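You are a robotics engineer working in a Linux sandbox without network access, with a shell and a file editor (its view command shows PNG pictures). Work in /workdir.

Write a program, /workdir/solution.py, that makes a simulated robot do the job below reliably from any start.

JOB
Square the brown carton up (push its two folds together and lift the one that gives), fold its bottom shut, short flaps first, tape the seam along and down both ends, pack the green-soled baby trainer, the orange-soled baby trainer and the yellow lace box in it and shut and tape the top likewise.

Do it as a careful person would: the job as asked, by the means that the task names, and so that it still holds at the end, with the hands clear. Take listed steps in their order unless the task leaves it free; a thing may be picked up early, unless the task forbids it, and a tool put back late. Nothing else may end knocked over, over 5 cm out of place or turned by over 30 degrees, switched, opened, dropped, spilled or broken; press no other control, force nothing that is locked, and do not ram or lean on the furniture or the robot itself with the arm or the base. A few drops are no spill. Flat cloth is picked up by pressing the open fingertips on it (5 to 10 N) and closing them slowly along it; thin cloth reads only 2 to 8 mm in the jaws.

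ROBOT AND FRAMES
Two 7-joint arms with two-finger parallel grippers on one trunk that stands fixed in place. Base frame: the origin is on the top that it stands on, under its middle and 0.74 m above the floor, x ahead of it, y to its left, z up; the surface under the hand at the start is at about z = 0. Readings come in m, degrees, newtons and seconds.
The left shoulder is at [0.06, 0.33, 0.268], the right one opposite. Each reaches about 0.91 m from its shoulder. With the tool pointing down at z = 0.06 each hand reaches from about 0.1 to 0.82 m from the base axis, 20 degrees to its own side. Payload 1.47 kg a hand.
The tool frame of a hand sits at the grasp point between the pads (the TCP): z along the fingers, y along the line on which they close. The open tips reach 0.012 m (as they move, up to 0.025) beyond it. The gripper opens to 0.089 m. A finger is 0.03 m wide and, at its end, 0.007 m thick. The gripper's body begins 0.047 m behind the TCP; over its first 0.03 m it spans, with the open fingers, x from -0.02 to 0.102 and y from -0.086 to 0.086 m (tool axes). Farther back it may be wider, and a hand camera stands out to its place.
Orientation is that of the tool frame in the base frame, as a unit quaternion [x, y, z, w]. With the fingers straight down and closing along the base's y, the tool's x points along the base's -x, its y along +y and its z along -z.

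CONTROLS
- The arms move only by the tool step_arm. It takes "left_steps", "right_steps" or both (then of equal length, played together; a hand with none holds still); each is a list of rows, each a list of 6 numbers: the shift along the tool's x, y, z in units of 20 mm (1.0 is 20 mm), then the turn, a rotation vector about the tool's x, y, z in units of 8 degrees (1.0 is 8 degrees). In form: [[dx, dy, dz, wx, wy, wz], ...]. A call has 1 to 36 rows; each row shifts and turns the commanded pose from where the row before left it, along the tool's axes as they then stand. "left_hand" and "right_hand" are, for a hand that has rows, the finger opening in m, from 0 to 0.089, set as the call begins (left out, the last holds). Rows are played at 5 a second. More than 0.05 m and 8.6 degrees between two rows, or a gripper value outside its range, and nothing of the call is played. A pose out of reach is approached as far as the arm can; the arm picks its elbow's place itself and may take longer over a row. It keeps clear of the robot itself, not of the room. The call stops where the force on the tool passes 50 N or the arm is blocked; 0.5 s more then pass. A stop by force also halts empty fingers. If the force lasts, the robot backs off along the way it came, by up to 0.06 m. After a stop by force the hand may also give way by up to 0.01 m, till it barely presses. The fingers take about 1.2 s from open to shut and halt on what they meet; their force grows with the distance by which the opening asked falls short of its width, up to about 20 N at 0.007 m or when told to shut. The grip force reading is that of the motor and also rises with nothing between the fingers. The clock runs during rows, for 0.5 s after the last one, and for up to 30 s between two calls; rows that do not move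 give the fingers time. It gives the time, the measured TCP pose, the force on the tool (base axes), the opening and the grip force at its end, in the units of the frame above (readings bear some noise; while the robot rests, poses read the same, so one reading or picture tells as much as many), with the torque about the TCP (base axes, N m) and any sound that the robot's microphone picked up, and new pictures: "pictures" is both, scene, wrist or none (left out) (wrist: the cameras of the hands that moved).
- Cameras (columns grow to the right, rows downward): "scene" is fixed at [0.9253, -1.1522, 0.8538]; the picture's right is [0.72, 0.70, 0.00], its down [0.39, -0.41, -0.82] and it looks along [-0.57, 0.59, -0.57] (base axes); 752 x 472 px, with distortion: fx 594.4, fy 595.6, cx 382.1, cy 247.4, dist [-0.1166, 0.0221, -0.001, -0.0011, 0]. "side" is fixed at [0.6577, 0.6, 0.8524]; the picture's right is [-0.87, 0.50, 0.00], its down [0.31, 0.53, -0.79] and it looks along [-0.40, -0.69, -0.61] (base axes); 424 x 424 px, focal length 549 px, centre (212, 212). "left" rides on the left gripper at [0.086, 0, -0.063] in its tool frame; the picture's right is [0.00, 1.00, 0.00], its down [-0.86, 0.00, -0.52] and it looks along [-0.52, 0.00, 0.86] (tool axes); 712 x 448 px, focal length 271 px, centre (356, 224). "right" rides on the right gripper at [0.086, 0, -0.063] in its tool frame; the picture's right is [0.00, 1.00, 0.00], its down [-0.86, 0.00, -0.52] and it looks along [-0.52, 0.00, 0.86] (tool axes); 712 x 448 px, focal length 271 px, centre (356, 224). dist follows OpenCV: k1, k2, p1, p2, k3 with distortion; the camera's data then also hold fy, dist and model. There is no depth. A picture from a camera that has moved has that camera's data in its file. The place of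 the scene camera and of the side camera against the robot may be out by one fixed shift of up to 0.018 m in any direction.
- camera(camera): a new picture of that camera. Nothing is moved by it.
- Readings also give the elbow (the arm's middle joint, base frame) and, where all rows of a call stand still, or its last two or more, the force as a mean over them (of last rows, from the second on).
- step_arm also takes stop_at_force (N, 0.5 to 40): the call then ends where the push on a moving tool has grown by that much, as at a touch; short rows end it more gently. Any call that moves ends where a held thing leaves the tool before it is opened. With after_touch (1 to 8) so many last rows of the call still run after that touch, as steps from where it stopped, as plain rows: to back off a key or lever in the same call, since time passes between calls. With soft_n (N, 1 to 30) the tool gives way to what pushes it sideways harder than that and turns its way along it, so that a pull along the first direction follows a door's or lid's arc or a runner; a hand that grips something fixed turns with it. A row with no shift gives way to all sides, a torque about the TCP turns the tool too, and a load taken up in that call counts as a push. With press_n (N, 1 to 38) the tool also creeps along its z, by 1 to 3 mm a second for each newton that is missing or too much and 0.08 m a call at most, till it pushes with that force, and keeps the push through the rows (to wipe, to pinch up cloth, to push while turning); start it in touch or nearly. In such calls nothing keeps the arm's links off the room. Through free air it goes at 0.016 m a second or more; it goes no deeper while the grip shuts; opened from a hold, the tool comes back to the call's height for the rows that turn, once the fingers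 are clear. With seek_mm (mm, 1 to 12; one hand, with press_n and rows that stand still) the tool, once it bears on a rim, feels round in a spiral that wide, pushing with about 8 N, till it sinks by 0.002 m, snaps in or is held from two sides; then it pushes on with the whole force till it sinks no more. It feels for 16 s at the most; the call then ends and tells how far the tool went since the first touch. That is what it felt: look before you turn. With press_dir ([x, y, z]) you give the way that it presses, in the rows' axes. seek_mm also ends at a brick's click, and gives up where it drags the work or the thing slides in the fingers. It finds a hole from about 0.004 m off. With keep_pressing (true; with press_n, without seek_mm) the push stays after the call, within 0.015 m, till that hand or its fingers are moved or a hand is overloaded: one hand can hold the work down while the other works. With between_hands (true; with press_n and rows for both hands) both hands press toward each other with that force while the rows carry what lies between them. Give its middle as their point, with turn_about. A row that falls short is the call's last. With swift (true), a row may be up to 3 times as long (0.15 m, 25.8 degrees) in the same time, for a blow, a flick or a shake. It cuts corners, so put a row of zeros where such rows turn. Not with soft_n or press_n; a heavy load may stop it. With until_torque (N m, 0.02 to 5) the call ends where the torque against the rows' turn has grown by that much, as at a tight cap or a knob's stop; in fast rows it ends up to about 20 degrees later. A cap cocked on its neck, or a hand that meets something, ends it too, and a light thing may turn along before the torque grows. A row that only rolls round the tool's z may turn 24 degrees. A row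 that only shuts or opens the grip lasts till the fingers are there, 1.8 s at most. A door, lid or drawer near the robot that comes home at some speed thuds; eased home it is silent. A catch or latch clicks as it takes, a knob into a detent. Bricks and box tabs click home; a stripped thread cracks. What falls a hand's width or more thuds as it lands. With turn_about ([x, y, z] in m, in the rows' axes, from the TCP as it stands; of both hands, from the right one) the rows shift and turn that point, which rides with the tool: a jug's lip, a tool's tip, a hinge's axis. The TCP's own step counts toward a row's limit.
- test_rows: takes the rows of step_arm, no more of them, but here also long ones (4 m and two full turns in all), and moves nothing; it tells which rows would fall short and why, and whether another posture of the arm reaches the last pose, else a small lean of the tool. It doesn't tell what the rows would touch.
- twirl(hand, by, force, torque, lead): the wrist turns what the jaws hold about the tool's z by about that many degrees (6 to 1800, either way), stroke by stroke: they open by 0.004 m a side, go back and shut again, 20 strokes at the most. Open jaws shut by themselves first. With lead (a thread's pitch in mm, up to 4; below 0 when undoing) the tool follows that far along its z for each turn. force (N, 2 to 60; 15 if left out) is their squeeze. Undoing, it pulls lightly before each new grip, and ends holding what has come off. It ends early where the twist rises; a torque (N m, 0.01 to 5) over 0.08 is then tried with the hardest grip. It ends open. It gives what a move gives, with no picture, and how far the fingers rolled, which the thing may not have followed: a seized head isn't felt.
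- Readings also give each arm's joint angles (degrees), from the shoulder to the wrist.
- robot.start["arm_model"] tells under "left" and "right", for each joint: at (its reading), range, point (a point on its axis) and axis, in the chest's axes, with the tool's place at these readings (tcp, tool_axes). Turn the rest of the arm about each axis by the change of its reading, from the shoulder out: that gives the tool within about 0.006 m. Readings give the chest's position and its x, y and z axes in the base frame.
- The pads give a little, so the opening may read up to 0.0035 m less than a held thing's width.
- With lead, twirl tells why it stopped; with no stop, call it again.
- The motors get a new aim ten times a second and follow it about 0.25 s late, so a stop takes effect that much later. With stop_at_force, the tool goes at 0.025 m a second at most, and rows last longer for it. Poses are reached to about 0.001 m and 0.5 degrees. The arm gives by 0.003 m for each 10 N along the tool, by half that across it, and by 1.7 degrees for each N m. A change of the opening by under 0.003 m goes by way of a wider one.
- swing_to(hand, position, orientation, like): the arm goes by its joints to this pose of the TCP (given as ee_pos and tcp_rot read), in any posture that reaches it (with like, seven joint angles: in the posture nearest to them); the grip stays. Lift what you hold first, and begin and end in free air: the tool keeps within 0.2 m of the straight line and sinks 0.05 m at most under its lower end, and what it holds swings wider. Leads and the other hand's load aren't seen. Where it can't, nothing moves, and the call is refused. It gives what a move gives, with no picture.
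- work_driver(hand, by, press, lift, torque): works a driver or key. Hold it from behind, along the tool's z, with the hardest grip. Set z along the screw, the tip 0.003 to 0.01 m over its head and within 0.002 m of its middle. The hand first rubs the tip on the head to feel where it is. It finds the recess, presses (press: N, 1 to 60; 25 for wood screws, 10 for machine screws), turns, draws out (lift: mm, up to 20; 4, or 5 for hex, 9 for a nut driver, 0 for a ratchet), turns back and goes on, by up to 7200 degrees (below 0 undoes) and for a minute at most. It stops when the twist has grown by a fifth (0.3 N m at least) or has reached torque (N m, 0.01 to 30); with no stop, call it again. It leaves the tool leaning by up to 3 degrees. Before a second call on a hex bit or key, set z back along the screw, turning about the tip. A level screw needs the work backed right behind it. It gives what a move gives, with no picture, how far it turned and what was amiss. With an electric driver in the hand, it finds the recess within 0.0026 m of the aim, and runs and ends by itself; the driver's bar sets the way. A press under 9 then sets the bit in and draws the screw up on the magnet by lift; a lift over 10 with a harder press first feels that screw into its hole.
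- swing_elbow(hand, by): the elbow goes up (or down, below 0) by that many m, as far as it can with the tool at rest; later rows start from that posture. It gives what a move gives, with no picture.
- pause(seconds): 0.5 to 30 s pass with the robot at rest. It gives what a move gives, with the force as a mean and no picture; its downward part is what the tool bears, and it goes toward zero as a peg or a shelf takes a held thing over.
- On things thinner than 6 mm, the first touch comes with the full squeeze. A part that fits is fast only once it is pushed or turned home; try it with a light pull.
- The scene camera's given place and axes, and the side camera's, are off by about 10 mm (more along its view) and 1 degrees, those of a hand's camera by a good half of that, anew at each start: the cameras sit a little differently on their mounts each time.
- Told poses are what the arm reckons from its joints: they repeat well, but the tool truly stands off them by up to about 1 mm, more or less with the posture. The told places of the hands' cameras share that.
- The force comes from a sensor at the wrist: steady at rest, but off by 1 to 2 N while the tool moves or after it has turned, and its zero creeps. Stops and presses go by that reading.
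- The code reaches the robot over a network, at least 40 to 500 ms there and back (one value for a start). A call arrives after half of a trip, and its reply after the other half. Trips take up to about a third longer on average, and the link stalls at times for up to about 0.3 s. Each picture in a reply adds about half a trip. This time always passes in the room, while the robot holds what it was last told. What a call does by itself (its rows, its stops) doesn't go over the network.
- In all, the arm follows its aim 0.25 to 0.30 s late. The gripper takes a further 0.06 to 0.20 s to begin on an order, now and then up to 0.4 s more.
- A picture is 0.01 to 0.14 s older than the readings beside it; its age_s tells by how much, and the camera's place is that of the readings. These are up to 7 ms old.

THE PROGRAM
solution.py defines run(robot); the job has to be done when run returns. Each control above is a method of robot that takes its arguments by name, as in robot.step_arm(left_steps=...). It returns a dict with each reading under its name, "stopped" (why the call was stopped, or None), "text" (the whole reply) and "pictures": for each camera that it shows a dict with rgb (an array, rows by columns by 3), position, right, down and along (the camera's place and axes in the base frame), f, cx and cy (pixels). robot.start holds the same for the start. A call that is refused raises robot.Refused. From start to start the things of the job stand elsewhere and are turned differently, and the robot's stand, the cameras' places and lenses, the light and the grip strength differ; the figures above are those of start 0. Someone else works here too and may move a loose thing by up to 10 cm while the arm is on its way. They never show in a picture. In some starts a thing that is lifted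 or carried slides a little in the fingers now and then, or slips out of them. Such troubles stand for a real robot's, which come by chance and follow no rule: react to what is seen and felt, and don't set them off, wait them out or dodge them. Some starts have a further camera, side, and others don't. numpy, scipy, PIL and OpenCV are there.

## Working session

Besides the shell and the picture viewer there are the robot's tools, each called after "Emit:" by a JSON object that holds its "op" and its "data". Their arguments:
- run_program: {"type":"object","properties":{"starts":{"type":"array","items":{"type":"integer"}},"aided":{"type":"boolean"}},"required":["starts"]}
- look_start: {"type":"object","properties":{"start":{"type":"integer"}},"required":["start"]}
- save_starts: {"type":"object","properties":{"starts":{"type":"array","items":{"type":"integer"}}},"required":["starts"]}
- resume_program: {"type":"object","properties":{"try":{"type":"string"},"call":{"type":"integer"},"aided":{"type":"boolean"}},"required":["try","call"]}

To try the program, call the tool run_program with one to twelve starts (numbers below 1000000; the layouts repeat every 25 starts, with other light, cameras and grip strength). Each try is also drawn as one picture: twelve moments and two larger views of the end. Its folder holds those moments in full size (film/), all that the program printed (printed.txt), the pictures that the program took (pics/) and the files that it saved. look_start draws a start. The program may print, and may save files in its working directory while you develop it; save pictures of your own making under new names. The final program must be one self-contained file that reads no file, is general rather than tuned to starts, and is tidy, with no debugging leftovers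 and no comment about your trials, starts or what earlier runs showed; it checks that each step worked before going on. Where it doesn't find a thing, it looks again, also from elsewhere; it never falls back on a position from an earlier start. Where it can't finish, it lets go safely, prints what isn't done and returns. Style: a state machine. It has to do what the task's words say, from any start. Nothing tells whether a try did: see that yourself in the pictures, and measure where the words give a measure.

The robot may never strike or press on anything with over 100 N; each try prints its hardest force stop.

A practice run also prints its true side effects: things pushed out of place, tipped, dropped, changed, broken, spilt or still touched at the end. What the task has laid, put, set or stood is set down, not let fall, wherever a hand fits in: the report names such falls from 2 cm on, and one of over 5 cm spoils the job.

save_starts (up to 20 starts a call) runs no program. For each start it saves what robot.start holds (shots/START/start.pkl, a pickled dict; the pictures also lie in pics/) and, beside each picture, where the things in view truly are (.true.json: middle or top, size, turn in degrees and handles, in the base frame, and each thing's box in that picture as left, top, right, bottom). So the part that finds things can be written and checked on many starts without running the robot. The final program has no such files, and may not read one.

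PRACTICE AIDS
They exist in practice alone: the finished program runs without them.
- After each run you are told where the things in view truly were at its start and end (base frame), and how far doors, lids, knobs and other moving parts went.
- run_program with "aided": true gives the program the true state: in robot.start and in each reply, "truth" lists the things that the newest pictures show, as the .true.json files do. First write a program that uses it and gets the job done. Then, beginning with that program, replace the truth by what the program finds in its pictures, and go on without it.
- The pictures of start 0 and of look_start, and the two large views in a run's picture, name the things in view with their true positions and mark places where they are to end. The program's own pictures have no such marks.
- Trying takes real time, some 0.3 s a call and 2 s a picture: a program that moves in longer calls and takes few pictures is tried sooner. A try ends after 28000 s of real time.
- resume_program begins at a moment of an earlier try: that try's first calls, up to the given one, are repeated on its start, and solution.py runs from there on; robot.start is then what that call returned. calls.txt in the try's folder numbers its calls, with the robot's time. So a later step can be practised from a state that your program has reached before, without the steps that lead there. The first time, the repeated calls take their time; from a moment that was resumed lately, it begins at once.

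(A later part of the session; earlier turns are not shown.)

Emit:
{"op": "run_program", "data": {"starts": [2,4,6,8,10,11,12,13,16,22], "aided": true}}

```text
start 2: the program ran to its end; ended at 1091 s after 551 calls; force stops 0; side effects: none; picture: runs/059_start2/film.png
truly, at the start (base frame, m): brown carton middle [0.188, -0.124, 0.002], turned -101.0 degrees; green-soled baby trainer middle [0.209, 0.188, 0.029], turned -75.0 degrees; brown carton inside top [0.149, -0.117, 0.079], turned -101.0 degrees; orange-soled baby trainer middle [0.213, 0.08, 0.029], turned -89.0 degrees; yellow lace box middle [0.021, 0.21, 0.013], turned 4.0 degrees; leaflet middle [0.464, -0.18, 0.133], turned -79.0 degrees; notebook middle [0.501, 0.295, 0.007], turned -10.0 degrees; brown carton left top flap middle [0.273, -0.105, 0.008], turned to 0.0 degrees (shut 90.0, open 0.0); brown carton front top flap middle [0.27, -0.14, 0.002], turned to 0.0 degrees (shut 90.0, open 0.0); brown carton back top flap middle [0.242, -0.287, 0.011], turned to 0.0 degrees (shut 90.0, open 0.0); brown carton left wall middle [0.194, -0.09, 0.008], turned to 2.0 degrees (shut 90.0, open 0.0); brown carton back wall middle [0.16, -0.271, 0.011], turned to 178.0 degrees (shut 90.0, open 0.0); brown carton left bottom flap middle [0.116, -0.075, 0.008], turned to 0.0 degrees (shut 90.0, open 0.0); brown carton front bottom flap middle [0.105, -0.109, 0.002], turned to 0.0 degrees (shut 90.0, open 0.0); brown carton back bottom flap middle [0.077, -0.256, 0.011], turned to 0.0 degrees (shut 90.0, open 0.0)
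truly, at the end (base frame, m): brown carton middle [0.341, -0.031, 0.047], turned -90.0 degrees; green-soled baby trainer middle [0.361, 0.36, 0.029], turned -150.0 degrees; brown carton inside top [0.264, -0.032, 0.008], turned -90.0 degrees; orange-soled baby trainer middle [0.415, 0.175, 0.036], turned -116.0 degrees; yellow lace box middle [0.291, -0.397, 0.02], turned -56.0 degrees; brown carton right top flap middle [0.265, -0.147, 0.127], turned to -0.0 degrees (shut 90.0, open 0.0); brown carton right wall middle [0.265, -0.147, 0.047], turned to 87.4 degrees (shut 90.0, open 0.0); red tape gun middle [0.153, -0.547, 0.029], turned 5.0 degrees; leaflet middle [0.479, -0.181, 0.133], turned -83.0 degrees; brown carton right bottom flap middle [0.263, -0.109, 0.006], turned to 89.9 degrees (shut 90.0, open 0.0); brown carton back top flap middle [0.188, -0.039, 0.131], turned to 1.1 degrees (shut 90.0, open 0.0); brown carton front top flap middle [0.34, -0.031, 0.131], turned to 0.7 degrees (shut 90.0, open 0.0); brown carton back wall middle [0.187, -0.039, 0.047], turned to 92.6 degrees (shut 90.0, open 0.0); brown carton back bottom flap middle [0.225, -0.039, 0.002], turned to 90.2 degrees (shut 90.0, open 0.0); pen pot middle [0.501, -0.635, 0.049], turned -90.0 degrees; brown carton front bottom flap middle [0.302, -0.032, 0.002], turned to 90.2 degrees (shut 90.0, open 0.0)
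truly, parts that move: brown carton left top flap turns from 90 (shut) to 0 (open) degrees: 0 at the start, 0 to 0 on the way, 0 at the end; brown carton front top flap turns from 90 (shut) to 0 (open) degrees: 0 at the start, 0 to 1.3 on the way, 0.7 at the end; brown carton back top flap turns from 90 (shut) to 0 (open) degrees: 0 at the start, -0.4 to 1.1 on the way, 1.1 at the end; brown carton left wall turns from 90 (shut) to 0 (open) degrees: 2 at the start, 2 to 135 on the way, 87.4 at the end; brown carton back wall turns from 90 (shut) to 0 (open) degrees: 178 at the start, 45 to 178 on the way, 92.6 at the end; brown carton left bottom flap turns from 90 (shut) to 0 (open) degrees: 0 at the start, 0 to 152 on the way, 89.9 at the end; brown carton front bottom flap turns from 90 (shut) to 0 (open) degrees: 0 at the start, 0 to 90.3 on the way, 90.2 at the end; brown carton back bottom flap turns from 90 (shut) to 0 (open) degrees: 0 at the start, 0 to 90.3 on the way, 90.2 at the end
clear_bench: the orange-soled trainer is not where it was
pack: the lace box cannot be moved to a free spot
pack: the lace box is not in the hand
pack: the lace box is not where it was
pack: the lace box is not where it was
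pack: the lace box is not where it was
pack: the lace box is not where it was
Not done: pack the lace box, pack the orange-soled trainer, pack the green-soled trainer, shut and tape its top

start 4: the program ran to its end; ended at 200 s after 85 calls; force stops 0; side effects: pk laces is still touched; picture: runs/059_start4/film.png
truly, at the start (base frame, m): brown carton middle [0.154, -0.104, 0.002], turned -99.0 degrees; green-soled baby trainer middle [0.187, 0.161, 0.029], turned -84.0 degrees; brown carton inside top [0.115, -0.098, 0.079], turned -99.0 degrees; orange-soled baby trainer middle [0.252, 0.065, 0.029], turned 84.0 degrees; yellow lace box middle [0.024, 0.221, 0.013], turned 48.0 degrees; leaflet middle [0.477, -0.259, 0.133], turned -85.0 degrees; notebook middle [0.501, 0.295, 0.007], turned -10.0 degrees; brown carton front top flap middle [0.237, -0.117, 0.002], turned to 0.0 degrees (shut 90.0, open 0.0); brown carton left top flap middle [0.238, -0.081, 0.008], turned to 0.0 degrees (shut 90.0, open 0.0); brown carton back top flap middle [0.214, -0.265, 0.011], turned to 0.0 degrees (shut 90.0, open 0.0); brown carton left wall middle [0.159, -0.069, 0.008], turned to 2.0 degrees (shut 90.0, open 0.0); brown carton back wall middle [0.131, -0.252, 0.011], turned to 178.0 degrees (shut 90.0, open 0.0)
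truly, at the end (base frame, m): brown carton middle [0.154, -0.104, 0.002], turned -99.0 degrees; green-soled baby trainer middle [0.36, 0.301, 0.029], turned -32.0 degrees; brown carton inside top [0.115, -0.098, 0.079], turned -99.0 degrees; orange-soled baby trainer middle [0.421, 0.121, 0.029], turned -180.0 degrees; yellow lace box middle [0.531, 0.131, 0.04], turned -81.0 degrees; notebook middle [0.501, 0.295, 0.007], turned -10.0 degrees; brown carton left top flap middle [0.238, -0.081, 0.008], turned to 0.0 degrees (shut 90.0, open 0.0); brown carton front top flap middle [0.237, -0.117, 0.002], turned to 0.0 degrees (shut 90.0, open 0.0); leaflet middle [0.477, -0.259, 0.133], turned -85.0 degrees; brown carton left wall middle [0.159, -0.069, 0.008], turned to 2.0 degrees (shut 90.0, open 0.0)
truly, parts that move: brown carton front top flap turns from 90 (shut) to 0 (open) degrees: 0 at the start, 0 to 0 on the way, 0 at the end; brown carton left top flap turns from 90 (shut) to 0 (open) degrees: 0 at the start, 0 to 0 on the way, 0 at the end; brown carton back top flap turns from 90 (shut) to 0 (open) degrees: 0 at the start, 0 to 0 on the way, 0 at the end; brown carton left wall turns from 90 (shut) to 0 (open) degrees: 2 at the start, 2 to 2 on the way, 2 at the end; brown carton back wall turns from 90 (shut) to 0 (open) degrees: 178 at the start, 178 to 178 on the way, 178 at the end; brown carton back bottom flap turns from 90 (shut) to 0 (open) degrees: 0 at the start, 0 to 0 on the way, 0 at the end; brown carton left bottom flap turns from 90 (shut) to 0 (open) degrees: 0 at the start, 0 to 0 on the way, 0 at the end; brown carton front bottom flap turns from 90 (shut) to 0 (open) degrees: 0 at the start, 0 to 0 on the way, 0 at the end
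clear_bench: a move of the right hand was cut short
free_hands: a move of the right hand was cut short
Not done: square the carton up, shut and tape its bottom, pack the lace box, pack the orange-soled trainer, pack the green-soled trainer, shut and tape its top

start 6: the program ran to its end; ended at 343 s after 152 calls; force stops 0; side effects: pk laces is still touched; picture: runs/059_start6/film.png
truly, at the start (base frame, m): green-soled baby trainer middle [0.171, 0.301, 0.029], turned 4.0 degrees; brown carton inside top [0.107, -0.088, 0.079], turned -72.0 degrees; orange-soled baby trainer middle [0.182, 0.148, 0.029], turned -120.0 degrees; yellow lace box middle [0.037, 0.223, 0.013], turned -134.0 degrees; leaflet middle [0.419, -0.164, 0.133], turned -81.0 degrees; notebook middle [0.501, 0.295, 0.007], turned -10.0 degrees; brown carton front top flap middle [0.225, -0.051, 0.002], turned to 0.0 degrees (shut 90.0, open 0.0); brown carton left top flap middle [0.21, -0.019, 0.008], turned to 0.0 degrees (shut 90.0, open 0.0); brown carton back top flap middle [0.27, -0.194, 0.011], turned to 0.0 degrees (shut 90.0, open 0.0); brown carton right top flap middle [0.277, -0.229, 0.004], turned to -0.0 degrees (shut 90.0, open 0.0)
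truly, at the end (base frame, m): green-soled baby trainer middle [0.46, 0.141, 0.029], turned -90.0 degrees; brown carton inside top [0.107, -0.088, 0.079], turned -72.0 degrees; orange-soled baby trainer middle [0.362, 0.381, 0.029], turned -122.0 degrees; yellow lace box middle [0.324, 0.244, 0.044], turned -138.0 degrees; notebook middle [0.501, 0.295, 0.007], turned -10.0 degrees; brown carton left top flap middle [0.21, -0.019, 0.008], turned to 0.0 degrees (shut 90.0, open 0.0); brown carton front top flap middle [0.225, -0.051, 0.002], turned to 0.0 degrees (shut 90.0, open 0.0); brown carton left wall middle [0.134, -0.043, 0.008], turned to 2.0 degrees (shut 90.0, open 0.0); brown carton left bottom flap middle [0.058, -0.067, 0.008], turned to 0.0 degrees (shut 90.0, open 0.0); leaflet middle [0.419, -0.164, 0.133], turned -81.0 degrees; brown carton front bottom flap middle [0.065, -0.102, 0.002], turned to 0.0 degrees (shut 90.0, open 0.0); brown carton back top flap middle [0.27, -0.194, 0.011], turned to 0.0 degrees (shut 90.0, open 0.0)
truly, parts that move: brown carton front top flap turns from 90 (shut) to 0 (open) degrees: 0 at the start, 0 to 0 on the way, 0 at the end; brown carton left top flap turns from 90 (shut) to 0 (open) degrees: 0 at the start, 0 to 0 on the way, 0 at the end; brown carton back top flap turns from 90 (shut) to 0 (open) degrees: 0 at the start, 0 to 0 on the way, 0 at the end; brown carton right top flap turns from 90 (shut) to 0 (open) degrees: -0 at the start, -0 to -0 on the way, -0 at the end; brown carton right wall turns from 90 (shut) to 0 (open) degrees: 2 at the start, 2 to 2 on the way, 2 at the end; brown carton back wall turns from 90 (shut) to 0 (open) degrees: 178 at the start, 178 to 178 on the way, 178 at the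 end; brown carton right bottom flap turns from 90 (shut) to 0 (open) degrees: -0 at the start, -0 to -0 on the way, -0 at the end; brown carton back bottom flap turns from 90 (shut) to 0 (open) degrees: 0 at the start, 0 to 0 on the way, 0 at the end
clear_bench: the work is out of reach for the left arm
clear_bench: the work is out of reach for the left arm
clear_bench: a move of the right hand was cut short
free_hands: a move of the right hand was cut short
Not done: square the carton up, shut and tape its bottom, pack the lace box, pack the orange-soled trainer, pack the green-soled trainer, shut and tape its top

start 8: the program ran to its end; ended at 1005 s after 507 calls; force stops 0; side effects: none; picture: runs/059_start8/film.png
truly, at the start (base frame, m): brown carton middle [0.126, -0.145, 0.002], turned -90.0 degrees; green-soled baby trainer middle [0.273, 0.218, 0.029], turned 112.0 degrees; brown carton inside top [0.086, -0.145, 0.079], turned -90.0 degrees; orange-soled baby trainer middle [0.141, 0.178, 0.029], turned 8.0 degrees; yellow lace box middle [0.048, 0.157, 0.013], turned -70.0 degrees; leaflet middle [0.485, -0.22, 0.133], turned -90.0 degrees; notebook middle [0.501, 0.245, 0.007], turned -10.0 degrees; brown carton back top flap middle [0.21, -0.295, 0.011], turned to 0.0 degrees (shut 90.0, open 0.0); brown carton front top flap middle [0.21, -0.145, 0.002], turned to 0.0 degrees (shut 90.0, open 0.0); brown carton left top flap middle [0.206, -0.11, 0.008], turned to 0.0 degrees (shut 90.0, open 0.0); brown carton back wall middle [0.126, -0.295, 0.011], turned to 178.0 degrees (shut 90.0, open 0.0); brown carton left wall middle [0.126, -0.11, 0.008], turned to 2.0 degrees (shut 90.0, open 0.0)
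truly, at the end (base frame, m): brown carton middle [0.355, -0.026, 0.047], turned -86.0 degrees; green-soled baby trainer middle [0.288, -0.064, 0.036], turned -175.0 degrees; brown carton inside top [0.278, -0.031, 0.008], turned -86.0 degrees; orange-soled baby trainer middle [0.228, -0.014, 0.035], turned -173.0 degrees; yellow lace box middle [0.329, 0.027, 0.02], turned 94.0 degrees; red tape gun middle [0.154, -0.64, 0.029], turned 14.0 degrees; pen pot middle [0.501, -0.685, 0.049], turned -90.0 degrees; brown carton left top flap middle [0.275, 0.039, 0.09], turned to 88.6 degrees (shut 90.0, open 0.0); notebook middle [0.501, 0.245, 0.007], turned -10.0 degrees; brown carton left wall middle [0.271, 0.077, 0.047], turned to 87.6 degrees (shut 90.0, open 0.0); brown carton front top flap middle [0.326, -0.028, 0.118], turned to 49.6 degrees (shut 90.0, open 0.0)
truly, parts that move: brown carton back top flap turns from 90 (shut) to 0 (open) degrees: 0 at the start, 0 to 90.3 on the way, 53 at the end; brown carton front top flap turns from 90 (shut) to 0 (open) degrees: 0 at the start, -1.1 to 90.8 on the way, 49.6 at the end; brown carton left top flap turns from 90 (shut) to 0 (open) degrees: 0 at the start, 0 to 107.3 on the way, 88.6 at the end; brown carton back wall turns from 90 (shut) to 0 (open) degrees: 178 at the start, 45 to 178 on the way, 92.4 at the end; brown carton left wall turns from 90 (shut) to 0 (open) degrees: 2 at the start, 2 to 135 on the way, 87.6 at the end; brown carton back bottom flap turns from 90 (shut) to 0 (open) degrees: 0 at the start, 0 to 90.3 on the way, 90 at the end; brown carton left bottom flap turns from 90 (shut) to 0 (open) degrees: 0 at the start, 0 to 151.9 on the way, 89.7 at the end; brown carton front bottom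 flap turns from 90 (shut) to 0 (open) degrees: 0 at the start, 0 to 90.3 on the way, 90 at the end
tape_first_end: a move of the right hand was cut short
free_hands: a move of the right hand was cut short
Not done: shut and tape its top

start 10: the program ran to its end; ended at 167 s after 86 calls; force stops 0; side effects: pk laces is still touched; picture: runs/059_start10/film.png
truly, at the start (base frame, m): brown carton middle [0.126, -0.095, 0.002], turned -90.0 degrees; green-soled baby trainer middle [0.217, 0.262, 0.029], turned 62.0 degrees; brown carton inside top [0.086, -0.095, 0.079], turned -90.0 degrees; orange-soled baby trainer middle [0.234, 0.115, 0.029], turned 87.0 degrees; yellow lace box middle [0.059, 0.221, 0.013], turned -113.0 degrees; leaflet middle [0.485, -0.17, 0.133], turned -90.0 degrees; brown carton front top flap middle [0.21, -0.095, 0.002], turned to 0.0 degrees (shut 90.0, open 0.0); brown carton left top flap middle [0.206, -0.06, 0.008], turned to 0.0 degrees (shut 90.0, open 0.0); brown carton back top flap middle [0.21, -0.245, 0.011], turned to 0.0 degrees (shut 90.0, open 0.0); notebook middle [0.501, 0.295, 0.007], turned -10.0 degrees; brown carton left wall middle [0.126, -0.06, 0.008], turned to 2.0 degrees (shut 90.0, open 0.0); brown carton back wall middle [0.126, -0.245, 0.011], turned to 178.0 degrees (shut 90.0, open 0.0)
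truly, at the end (base frame, m): brown carton middle [0.126, -0.095, 0.002], turned -90.0 degrees; green-soled baby trainer middle [0.34, 0.379, 0.029], turned 61.0 degrees; brown carton inside top [0.086, -0.095, 0.079], turned -90.0 degrees; orange-soled baby trainer middle [0.38, 0.221, 0.029], turned -180.0 degrees; yellow lace box middle [0.49, 0.146, 0.036], turned 97.0 degrees; notebook middle [0.501, 0.295, 0.007], turned -10.0 degrees; leaflet middle [0.485, -0.17, 0.133], turned -90.0 degrees; brown carton left top flap middle [0.206, -0.06, 0.008], turned to 0.0 degrees (shut 90.0, open 0.0); brown carton front top flap middle [0.21, -0.095, 0.002], turned to 0.0 degrees (shut 90.0, open 0.0); brown carton left wall middle [0.126, -0.06, 0.008], turned to 2.0 degrees (shut 90.0, open 0.0)
truly, parts that move: brown carton front top flap turns from 90 (shut) to 0 (open) degrees: 0 at the start, 0 to 0 on the way, 0 at the end; brown carton left top flap turns from 90 (shut) to 0 (open) degrees: 0 at the start, 0 to 0 on the way, 0 at the end; brown carton back top flap turns from 90 (shut) to 0 (open) degrees: 0 at the start, 0 to 0 on the way, 0 at the end; brown carton left wall turns from 90 (shut) to 0 (open) degrees: 2 at the start, 2 to 2 on the way, 2 at the end; brown carton back wall turns from 90 (shut) to 0 (open) degrees: 178 at the start, 178 to 178 on the way, 178 at the end; brown carton back bottom flap turns from 90 (shut) to 0 (open) degrees: 0 at the start, 0 to 0 on the way, 0 at the end; brown carton left bottom flap turns from 90 (shut) to 0 (open) degrees: 0 at the start, 0 to 0 on the way, 0 at the end; brown carton front bottom flap turns from 90 (shut) to 0 (open) degrees: 0 at the start, 0 to 0 on the way, 0 at the end
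clear_bench: a move of the right hand was cut short
free_hands: a move of the right hand was cut short
Not done: square the carton up, shut and tape its bottom, pack the lace box, pack the orange-soled trainer, pack the green-soled trainer, shut and tape its top

start 11: the program ran to its end; ended at 1488 s after 770 calls; force stops 0; side effects: pk carton back top is still touched; pk carton front top is still touched; pk gun is still touched; picture: runs/059_start11/film.png
truly, at the start (base frame, m): brown carton middle [0.217, -0.229, 0.002], turned -87.0 degrees; green-soled baby trainer middle [0.22, 0.189, 0.029], turned -11.0 degrees; brown carton inside top [0.177, -0.231, 0.079], turned -87.0 degrees; orange-soled baby trainer middle [0.158, -0.027, 0.029], turned -89.0 degrees; yellow lace box middle [0.109, 0.213, 0.013], turned -54.0 degrees; notebook middle [0.501, 0.195, 0.007], turned -10.0 degrees; leaflet middle [0.44, -0.206, 0.133], turned -88.0 degrees; brown carton back top flap middle [0.308, -0.374, 0.011], turned to 0.0 degrees (shut 90.0, open 0.0); brown carton right top flap middle [0.306, -0.409, 0.004], turned to -0.0 degrees (shut 90.0, open 0.0); brown carton back wall middle [0.225, -0.379, 0.011], turned to 178.0 degrees (shut 90.0, open 0.0); brown carton right wall middle [0.227, -0.414, 0.004], turned to 2.0 degrees (shut 90.0, open 0.0); red tape gun middle [0.14, -0.569, 0.029], turned -1.0 degrees; brown carton front top flap middle [0.3, -0.224, 0.002], turned to 0.0 degrees (shut 90.0, open 0.0); brown carton back bottom flap middle [0.141, -0.383, 0.011], turned to 0.0 degrees (shut 90.0, open 0.0); brown carton left top flap middle [0.294, -0.19, 0.008], turned to 0.0 degrees (shut 90.0, open 0.0); pen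 pot middle [0.501, -0.735, 0.049], turned -90.0 degrees
truly, at the end (base frame, m): brown carton middle [0.358, -0.029, 0.047], turned -88.0 degrees; green-soled baby trainer middle [0.29, -0.066, 0.036], turned -176.0 degrees; orange-soled baby trainer middle [0.231, -0.017, 0.035], turned -175.0 degrees; brown carton right top flap middle [0.283, -0.109, 0.089], turned to 90.0 degrees (shut 90.0, open 0.0); brown carton back top flap middle [0.243, -0.04, 0.093], turned to 90.3 degrees (shut 90.0, open 0.0); brown carton front top flap middle [0.32, -0.03, 0.093], turned to 90.3 degrees (shut 90.0, open 0.0); brown carton right wall middle [0.286, -0.147, 0.047], turned to 87.6 degrees (shut 90.0, open 0.0); brown carton back wall middle [0.205, -0.041, 0.047], turned to 92.4 degrees (shut 90.0, open 0.0); brown carton back bottom flap middle [0.243, -0.039, 0.002], turned to 90.1 degrees (shut 90.0, open 0.0); brown carton front bottom flap middle [0.32, -0.03, 0.002], turned to 90.0 degrees (shut 90.0, open 0.0); red tape gun middle [0.267, 0.138, 0.229], turned 122.0 degrees; brown carton left top flap middle [0.28, 0.039, 0.089], turned to 90.0 degrees (shut 90.0, open 0.0); brown carton left bottom flap middle [0.28, 0.039, 0.005], turned to 89.7 degrees (shut 90.0, open 0.0); brown carton left wall middle [0.277, 0.077, 0.047], turned to 87.6 degrees (shut 90.0, open 0.0); leaflet middle [0.466, -0.209, 0.133], turned -89.0 degrees; notebook middle [0.501, 0.195, 0.007], turned -10.0 degrees
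truly, parts that move: brown carton back top flap turns from 90 (shut) to 0 (open) degrees: 0 at the start, 0 to 90.3 on the way, 90.3 at the end; brown carton right top flap turns from 90 (shut) to 0 (open) degrees: -0 at the start, -0 to 111.8 on the way, 90 at the end; brown carton back wall turns from 90 (shut) to 0 (open) degrees: 178 at the start, 45 to 178 on the way, 92.4 at the end; brown carton right wall turns from 90 (shut) to 0 (open) degrees: 2 at the start, 2 to 135 on the way, 87.6 at the end; brown carton front top flap turns from 90 (shut) to 0 (open) degrees: 0 at the start, -1.5 to 90.8 on the way, 90.3 at the end; brown carton back bottom flap turns from 90 (shut) to 0 (open) degrees: 0 at the start, 0 to 90.3 on the way, 90.1 at the end; brown carton left top flap turns from 90 (shut) to 0 (open) degrees: 0 at the start, 0 to 107.6 on the way, 90 at the end; brown carton left wall turns from 90 (shut) to 0 (open) degrees: 2 at the start, 2 to 135 on the way, 87.6 at the end
clear_bench: a move of the left hand was cut short
pack: a move of the left hand was cut short
pack: the left arm was stopped on its way
pack: a move of the left hand was cut short
tape_first_end: a move of the right hand was cut short
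tape_first_end: a move of the right hand was cut short

start 12: the program ran to its end; ended at 646 s after 330 calls; force stops 0; side effects: none; picture: runs/059_start12/film.png
truly, at the start (base frame, m): brown carton middle [0.167, -0.11, 0.002], turned -85.0 degrees; green-soled baby trainer middle [0.155, 0.219, 0.029], turned -4.0 degrees; brown carton inside top [0.128, -0.114, 0.079], turned -85.0 degrees; orange-soled baby trainer middle [0.248, 0.164, 0.029], turned -164.0 degrees; yellow lace box middle [0.022, 0.162, 0.013], turned -124.0 degrees; leaflet middle [0.434, -0.106, 0.133], turned -95.0 degrees; brown carton front top flap middle [0.251, -0.102, 0.002], turned to 0.0 degrees (shut 90.0, open 0.0); brown carton left top flap middle [0.243, -0.068, 0.008], turned to 0.0 degrees (shut 90.0, open 0.0); brown carton back top flap middle [0.265, -0.251, 0.011], turned to 0.0 degrees (shut 90.0, open 0.0); notebook middle [0.501, 0.295, 0.007], turned -10.0 degrees; brown carton right top flap middle [0.264, -0.287, 0.004], turned to -0.0 degrees (shut 90.0, open 0.0); brown carton left wall middle [0.164, -0.075, 0.008], turned to 2.0 degrees (shut 90.0, open 0.0); brown carton back wall middle [0.181, -0.259, 0.011], turned to 178.0 degrees (shut 90.0, open 0.0); brown carton right wall middle [0.184, -0.294, 0.004], turned to 2.0 degrees (shut 90.0, open 0.0); brown carton left bottom flap middle [0.084, -0.082, 0.008], turned to 0.0 degrees (shut 90.0, open 0.0); brown carton front bottom flap middle [0.084, -0.118, 0.002], turned to 0.0 degrees (shut 90.0, open 0.0)
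truly, at the end (base frame, m): brown carton middle [0.2, -0.032, 0.122], turned -89.0 degrees; green-soled baby trainer middle [0.356, 0.372, 0.029], turned 58.0 degrees; brown carton inside top [0.277, -0.031, 0.161], turned -89.0 degrees; orange-soled baby trainer middle [0.361, 0.242, 0.029], turned -154.0 degrees; yellow lace box middle [0.336, -0.424, 0.013], turned -59.0 degrees; brown carton left bottom flap middle [0.274, 0.041, 0.165], turned to 88.1 degrees (shut 90.0, open 0.0); brown carton right bottom flap middle [0.279, -0.107, 0.165], turned to 88.1 degrees (shut 90.0, open 0.0); brown carton front bottom flap middle [0.227, -0.032, 0.195], turned to 43.9 degrees (shut 90.0, open 0.0); brown carton back bottom flap middle [0.327, -0.034, 0.195], turned to 44.2 degrees (shut 90.0, open 0.0); brown carton left wall middle [0.275, 0.079, 0.122], turned to 88.2 degrees (shut 90.0, open 0.0); brown carton right wall middle [0.279, -0.145, 0.122], turned to 88.2 degrees (shut 90.0, open 0.0); brown carton back wall middle [0.354, -0.034, 0.122], turned to 91.8 degrees (shut 90.0, open 0.0); brown carton left top flap middle [0.275, 0.079, 0.042], turned to 0.0 degrees (shut 90.0, open 0.0); brown carton right top flap middle [0.279, -0.145, 0.042], turned to -0.0 degrees (shut 90.0, open 0.0); leaflet middle [0.46, -0.101, 0.133], turned -90.0 degrees; brown carton front top flap middle [0.201, -0.032, 0.038], turned to 0.9 degrees (shut 90.0, open 0.0)
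truly, parts that move: brown carton front top flap turns from 90 (shut) to 0 (open) degrees: 0 at the start, 0 to 1.1 on the way, 0.9 at the end; brown carton left top flap turns from 90 (shut) to 0 (open) degrees: 0 at the start, 0 to 0 on the way, 0 at the end; brown carton back top flap turns from 90 (shut) to 0 (open) degrees: 0 at the start, 0 to 1.1 on the way, 0.4 at the end; brown carton right top flap turns from 90 (shut) to 0 (open) degrees: -0 at the start, -0 to -0 on the way, -0 at the end; brown carton left wall turns from 90 (shut) to 0 (open) degrees: 2 at the start, 2 to 135 on the way, 88.2 at the end; brown carton back wall turns from 90 (shut) to 0 (open) degrees: 178 at the start, 45 to 178 on the way, 91.8 at the end; brown carton right wall turns from 90 (shut) to 0 (open) degrees: 2 at the start, 2 to 135 on the way, 88.2 at the end; brown carton left bottom flap turns from 90 (shut) to 0 (open) degrees: 0 at the start, 0 to 150.5 on the way, 88.1 at the end
take_gun: the right hand does not get at the tape gun
take_gun: the right hand does not get at the tape gun
take_gun: the right hand does not get at the tape gun
take_gun: the right hand does not get at the tape gun
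take_gun: the right hand does not get at the tape gun
take_gun: the right hand does not get at the tape gun
Not done: shut and tape its bottom, pack the lace box, pack the orange-soled trainer, pack the green-soled trainer, shut and tape its top

start 13: the program ran to its end; ended at 1539 s after 799 calls; force stops 0; side effects: pack bench pen pot was pushed out of place; picture: runs/059_start13/film.png
truly, at the start (base frame, m): brown carton middle [0.181, -0.176, 0.002], turned -77.0 degrees; green-soled baby trainer middle [0.29, 0.07, 0.029], turned -172.0 degrees; brown carton inside top [0.142, -0.185, 0.079], turned -77.0 degrees; orange-soled baby trainer middle [0.251, 0.193, 0.029], turned 89.0 degrees; yellow lace box middle [0.117, 0.047, 0.013], turned -179.0 degrees; leaflet middle [0.482, -0.192, 0.133], turned -90.0 degrees; brown carton back top flap middle [0.296, -0.303, 0.011], turned to 0.0 degrees (shut 90.0, open 0.0); brown carton back wall middle [0.215, -0.322, 0.011], turned to 178.0 degrees (shut 90.0, open 0.0); notebook middle [0.501, 0.195, 0.007], turned -10.0 degrees; brown carton front top flap middle [0.262, -0.157, 0.002], turned to 0.0 degrees (shut 90.0, open 0.0); brown carton left top flap middle [0.251, -0.123, 0.008], turned to 0.0 degrees (shut 90.0, open 0.0); brown carton back bottom flap middle [0.133, -0.341, 0.011], turned to 0.0 degrees (shut 90.0, open 0.0); brown carton left wall middle [0.173, -0.141, 0.008], turned to 2.0 degrees (shut 90.0, open 0.0); red tape gun middle [0.263, -0.641, 0.029], turned 3.0 degrees; brown carton front bottom flap middle [0.099, -0.195, 0.002], turned to 0.0 degrees (shut 90.0, open 0.0); brown carton left bottom flap middle [0.095, -0.159, 0.008], turned to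 0.0 degrees (shut 90.0, open 0.0)
truly, at the end (base frame, m): brown carton middle [0.383, -0.018, 0.047], turned -89.0 degrees; green-soled baby trainer middle [0.315, -0.048, 0.036], turned -177.0 degrees; brown carton inside top [0.307, -0.02, 0.008], turned -89.0 degrees; orange-soled baby trainer middle [0.26, -0.001, 0.035], turned 176.0 degrees; yellow lace box middle [0.361, 0.04, 0.02], turned 91.0 degrees; brown carton back top flap middle [0.261, -0.027, 0.116], turned to 53.0 degrees (shut 90.0, open 0.0); brown carton right top flap middle [0.307, -0.097, 0.09], turned to 88.7 degrees (shut 90.0, open 0.0); brown carton back wall middle [0.23, -0.027, 0.047], turned to 92.4 degrees (shut 90.0, open 0.0); brown carton right wall middle [0.309, -0.135, 0.047], turned to 87.6 degrees (shut 90.0, open 0.0); brown carton front top flap middle [0.358, -0.019, 0.122], turned to 41.6 degrees (shut 90.0, open 0.0); brown carton left top flap middle [0.307, 0.051, 0.09], turned to 88.4 degrees (shut 90.0, open 0.0); brown carton back bottom flap middle [0.268, -0.027, 0.002], turned to 90.0 degrees (shut 90.0, open 0.0); brown carton left wall middle [0.304, 0.089, 0.047], turned to 87.6 degrees (shut 90.0, open 0.0); notebook middle [0.501, 0.195, 0.007], turned -10.0 degrees; brown carton front bottom flap middle [0.345, -0.019, 0.002], turned to 90.0 degrees (shut 90.0, open 0.0); brown carton left bottom flap middle [0.307, 0.051, 0.005], turned to 89.7 degrees (shut 90.0, open 0.0)
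truly, parts that move: brown carton back top flap turns from 90 (shut) to 0 (open) degrees: 0 at the start, -0.5 to 90.3 on the way, 53 at the end; brown carton back wall turns from 90 (shut) to 0 (open) degrees: 178 at the start, 45 to 178 on the way, 92.4 at the end; brown carton front top flap turns from 90 (shut) to 0 (open) degrees: 0 at the start, -1.6 to 90.8 on the way, 41.6 at the end; brown carton left top flap turns from 90 (shut) to 0 (open) degrees: 0 at the start, 0 to 107.4 on the way, 88.4 at the end; brown carton back bottom flap turns from 90 (shut) to 0 (open) degrees: 0 at the start, 0 to 90.3 on the way, 90 at the end; brown carton left wall turns from 90 (shut) to 0 (open) degrees: 2 at the start, 2 to 135 on the way, 87.6 at the end; brown carton front bottom flap turns from 90 (shut) to 0 (open) degrees: 0 at the start, 0 to 90.3 on the way, 90 at the end; brown carton left bottom flap turns from 90 (shut) to 0 (open) degrees: 0 at the start, 0 to 151.9 on the way, 89.7 at the end
put_gun_back: the right arm was stopped on its way
look_again: the tape gun is nowhere to be seen
look_again: the tape gun is nowhere to be seen
look_again: the tape gun is nowhere to be seen
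look_again: the tape gun is nowhere to be seen
look_again: the tape gun is nowhere to be seen
look_again: the tape gun is nowhere to be seen

start 16: the program ran to its end; ended at 1333 s after 583 calls; force stops 0; side effects: none; picture: runs/059_start16/film.png
truly, at the start (base frame, m): brown carton middle [0.126, -0.095, 0.002], turned -90.0 degrees; green-soled baby trainer middle [0.206, 0.308, 0.029], turned 2.0 degrees; brown carton inside top [0.086, -0.095, 0.079], turned -90.0 degrees; orange-soled baby trainer middle [0.206, 0.11, 0.029], turned -86.0 degrees; yellow lace box middle [-0.001, 0.17, 0.013], turned 175.0 degrees; notebook middle [0.501, 0.295, 0.007], turned -10.0 degrees; leaflet middle [0.485, -0.17, 0.133], turned -90.0 degrees; brown carton left top flap middle [0.206, -0.06, 0.008], turned to 0.0 degrees (shut 90.0, open 0.0); brown carton front top flap middle [0.21, -0.095, 0.002], turned to 0.0 degrees (shut 90.0, open 0.0); brown carton back top flap middle [0.21, -0.245, 0.011], turned to 0.0 degrees (shut 90.0, open 0.0); brown carton left wall middle [0.126, -0.06, 0.008], turned to 2.0 degrees (shut 90.0, open 0.0); brown carton back wall middle [0.126, -0.245, 0.011], turned to 178.0 degrees (shut 90.0, open 0.0)
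truly, at the end (base frame, m): brown carton middle [0.354, -0.028, 0.047], turned -87.0 degrees; green-soled baby trainer middle [0.286, -0.064, 0.036], turned -175.0 degrees; orange-soled baby trainer middle [0.227, -0.014, 0.035], turned -174.0 degrees; yellow lace box middle [0.328, 0.028, 0.02], turned 93.0 degrees; brown carton left top flap middle [0.274, 0.038, 0.089], turned to 90.0 degrees (shut 90.0, open 0.0); brown carton right top flap middle [0.28, -0.109, 0.089], turned to 90.0 degrees (shut 90.0, open 0.0); brown carton back top flap middle [0.239, -0.04, 0.093], turned to 90.2 degrees (shut 90.0, open 0.0); brown carton front top flap middle [0.316, -0.03, 0.093], turned to 90.3 degrees (shut 90.0, open 0.0); brown carton left wall middle [0.271, 0.076, 0.047], turned to 87.7 degrees (shut 90.0, open 0.0); brown carton right wall middle [0.284, -0.147, 0.047], turned to 87.7 degrees (shut 90.0, open 0.0); brown carton back wall middle [0.201, -0.043, 0.047], turned to 92.3 degrees (shut 90.0, open 0.0); leaflet middle [0.491, -0.167, 0.133], turned -89.0 degrees; brown carton back bottom flap middle [0.239, -0.04, 0.002], turned to 90.0 degrees (shut 90.0, open 0.0)
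truly, parts that move: brown carton left top flap turns from 90 (shut) to 0 (open) degrees: 0 at the start, 0 to 107.3 on the way, 90 at the end; brown carton front top flap turns from 90 (shut) to 0 (open) degrees: 0 at the start, -0.5 to 90.8 on the way, 90.3 at the end; brown carton back top flap turns from 90 (shut) to 0 (open) degrees: 0 at the start, -0.5 to 90.3 on the way, 90.2 at the end; brown carton left wall turns from 90 (shut) to 0 (open) degrees: 2 at the start, 2 to 135 on the way, 87.7 at the end; brown carton back wall turns from 90 (shut) to 0 (open) degrees: 178 at the start, 45 to 178 on the way, 92.3 at the end; brown carton left bottom flap turns from 90 (shut) to 0 (open) degrees: 0 at the start, 0 to 150.5 on the way, 89.7 at the end; brown carton front bottom flap turns from 90 (shut) to 0 (open) degrees: 0 at the start, 0 to 90.3 on the way, 90 at the end; brown carton back bottom flap turns from 90 (shut) to 0 (open) degrees: 0 at the start, 0 to 90.3 on the way, 90 at the end

start 22: the program ran to its end; ended at 1387 s after 650 calls; force stops 0; side effects: none; picture: runs/059_start22/film.png
truly, at the start (base frame, m): brown carton middle [0.15, -0.134, 0.002], turned -94.0 degrees; green-soled baby trainer middle [0.168, 0.215, 0.029], turned -85.0 degrees; brown carton inside top [0.11, -0.131, 0.079], turned -94.0 degrees; orange-soled baby trainer middle [0.161, 0.111, 0.029], turned -85.0 degrees; yellow lace box middle [-0.003, 0.214, 0.013], turned -99.0 degrees; leaflet middle [0.499, -0.09, 0.133], turned -87.0 degrees; notebook middle [0.501, 0.295, 0.007], turned -10.0 degrees; brown carton left top flap middle [0.232, -0.104, 0.008], turned to 0.0 degrees (shut 90.0, open 0.0); brown carton front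 top flap middle [0.233, -0.14, 0.002], turned to 0.0 degrees (shut 90.0, open 0.0); brown carton back top flap middle [0.223, -0.289, 0.011], turned to 0.0 degrees (shut 90.0, open 0.0); brown carton left wall middle [0.152, -0.099, 0.008], turned to 2.0 degrees (shut 90.0, open 0.0); brown carton back wall middle [0.139, -0.283, 0.011], turned to 178.0 degrees (shut 90.0, open 0.0); brown carton left bottom flap middle [0.072, -0.093, 0.008], turned to 0.0 degrees (shut 90.0, open 0.0); brown carton front bottom flap middle [0.066, -0.128, 0.002], turned to 0.0 degrees (shut 90.0, open 0.0)
truly, at the end (base frame, m): brown carton middle [0.359, -0.026, 0.047], turned -87.0 degrees; brown carton inside top [0.282, -0.03, 0.008], turned -87.0 degrees; orange-soled baby trainer middle [0.233, -0.002, 0.036], turned -179.0 degrees; yellow lace box middle [0.333, 0.032, 0.02], turned 93.0 degrees; brown carton left top flap middle [0.28, 0.041, 0.089], turned to 90.0 degrees (shut 90.0, open 0.0); brown carton right top flap middle [0.285, -0.107, 0.089], turned to 90.0 degrees (shut 90.0, open 0.0); brown carton back top flap middle [0.244, -0.038, 0.093], turned to 90.2 degrees (shut 90.0, open 0.0); brown carton front top flap middle [0.32, -0.028, 0.093], turned to 90.3 degrees (shut 90.0, open 0.0); brown carton left wall middle [0.276, 0.079, 0.047], turned to 87.7 degrees (shut 90.0, open 0.0); brown carton right wall middle [0.288, -0.145, 0.047], turned to 87.7 degrees (shut 90.0, open 0.0); brown carton back wall middle [0.206, -0.04, 0.047], turned to 92.3 degrees (shut 90.0, open 0.0); brown carton left bottom flap middle [0.28, 0.041, 0.005], turned to 89.7 degrees (shut 90.0, open 0.0); leaflet middle [0.499, -0.09, 0.133], turned -87.0 degrees; brown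 carton back bottom flap middle [0.244, -0.038, 0.002], turned to 90.0 degrees (shut 90.0, open 0.0); brown carton front bottom flap middle [0.32, -0.028, 0.002], turned to 90.0 degrees (shut 90.0, open 0.0)
truly, parts that move: brown carton left top flap turns from 90 (shut) to 0 (open) degrees: 0 at the start, 0 to 108.5 on the way, 90 at the end; brown carton front top flap turns from 90 (shut) to 0 (open) degrees: 0 at the start, -0.6 to 90.8 on the way, 90.3 at the end; brown carton back top flap turns from 90 (shut) to 0 (open) degrees: 0 at the start, -0.6 to 90.3 on the way, 90.2 at the end; brown carton left wall turns from 90 (shut) to 0 (open) degrees: 2 at the start, 2 to 135 on the way, 87.7 at the end; brown carton back wall turns from 90 (shut) to 0 (open) degrees: 178 at the start, 45 to 178 on the way, 92.3 at the end; brown carton left bottom flap turns from 90 (shut) to 0 (open) degrees: 0 at the start, 0 to 150.9 on the way, 89.7 at the end; brown carton front bottom flap turns from 90 (shut) to 0 (open) degrees: 0 at the start, 0 to 90.3 on the way, 90 at the end; brown carton back bottom flap turns from 90 (shut) to 0 (open) degrees: 0 at the start, 0 to 90.3 on the way, 90 at the end
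hold_flaps: the work is out of reach for the left and right arm
```

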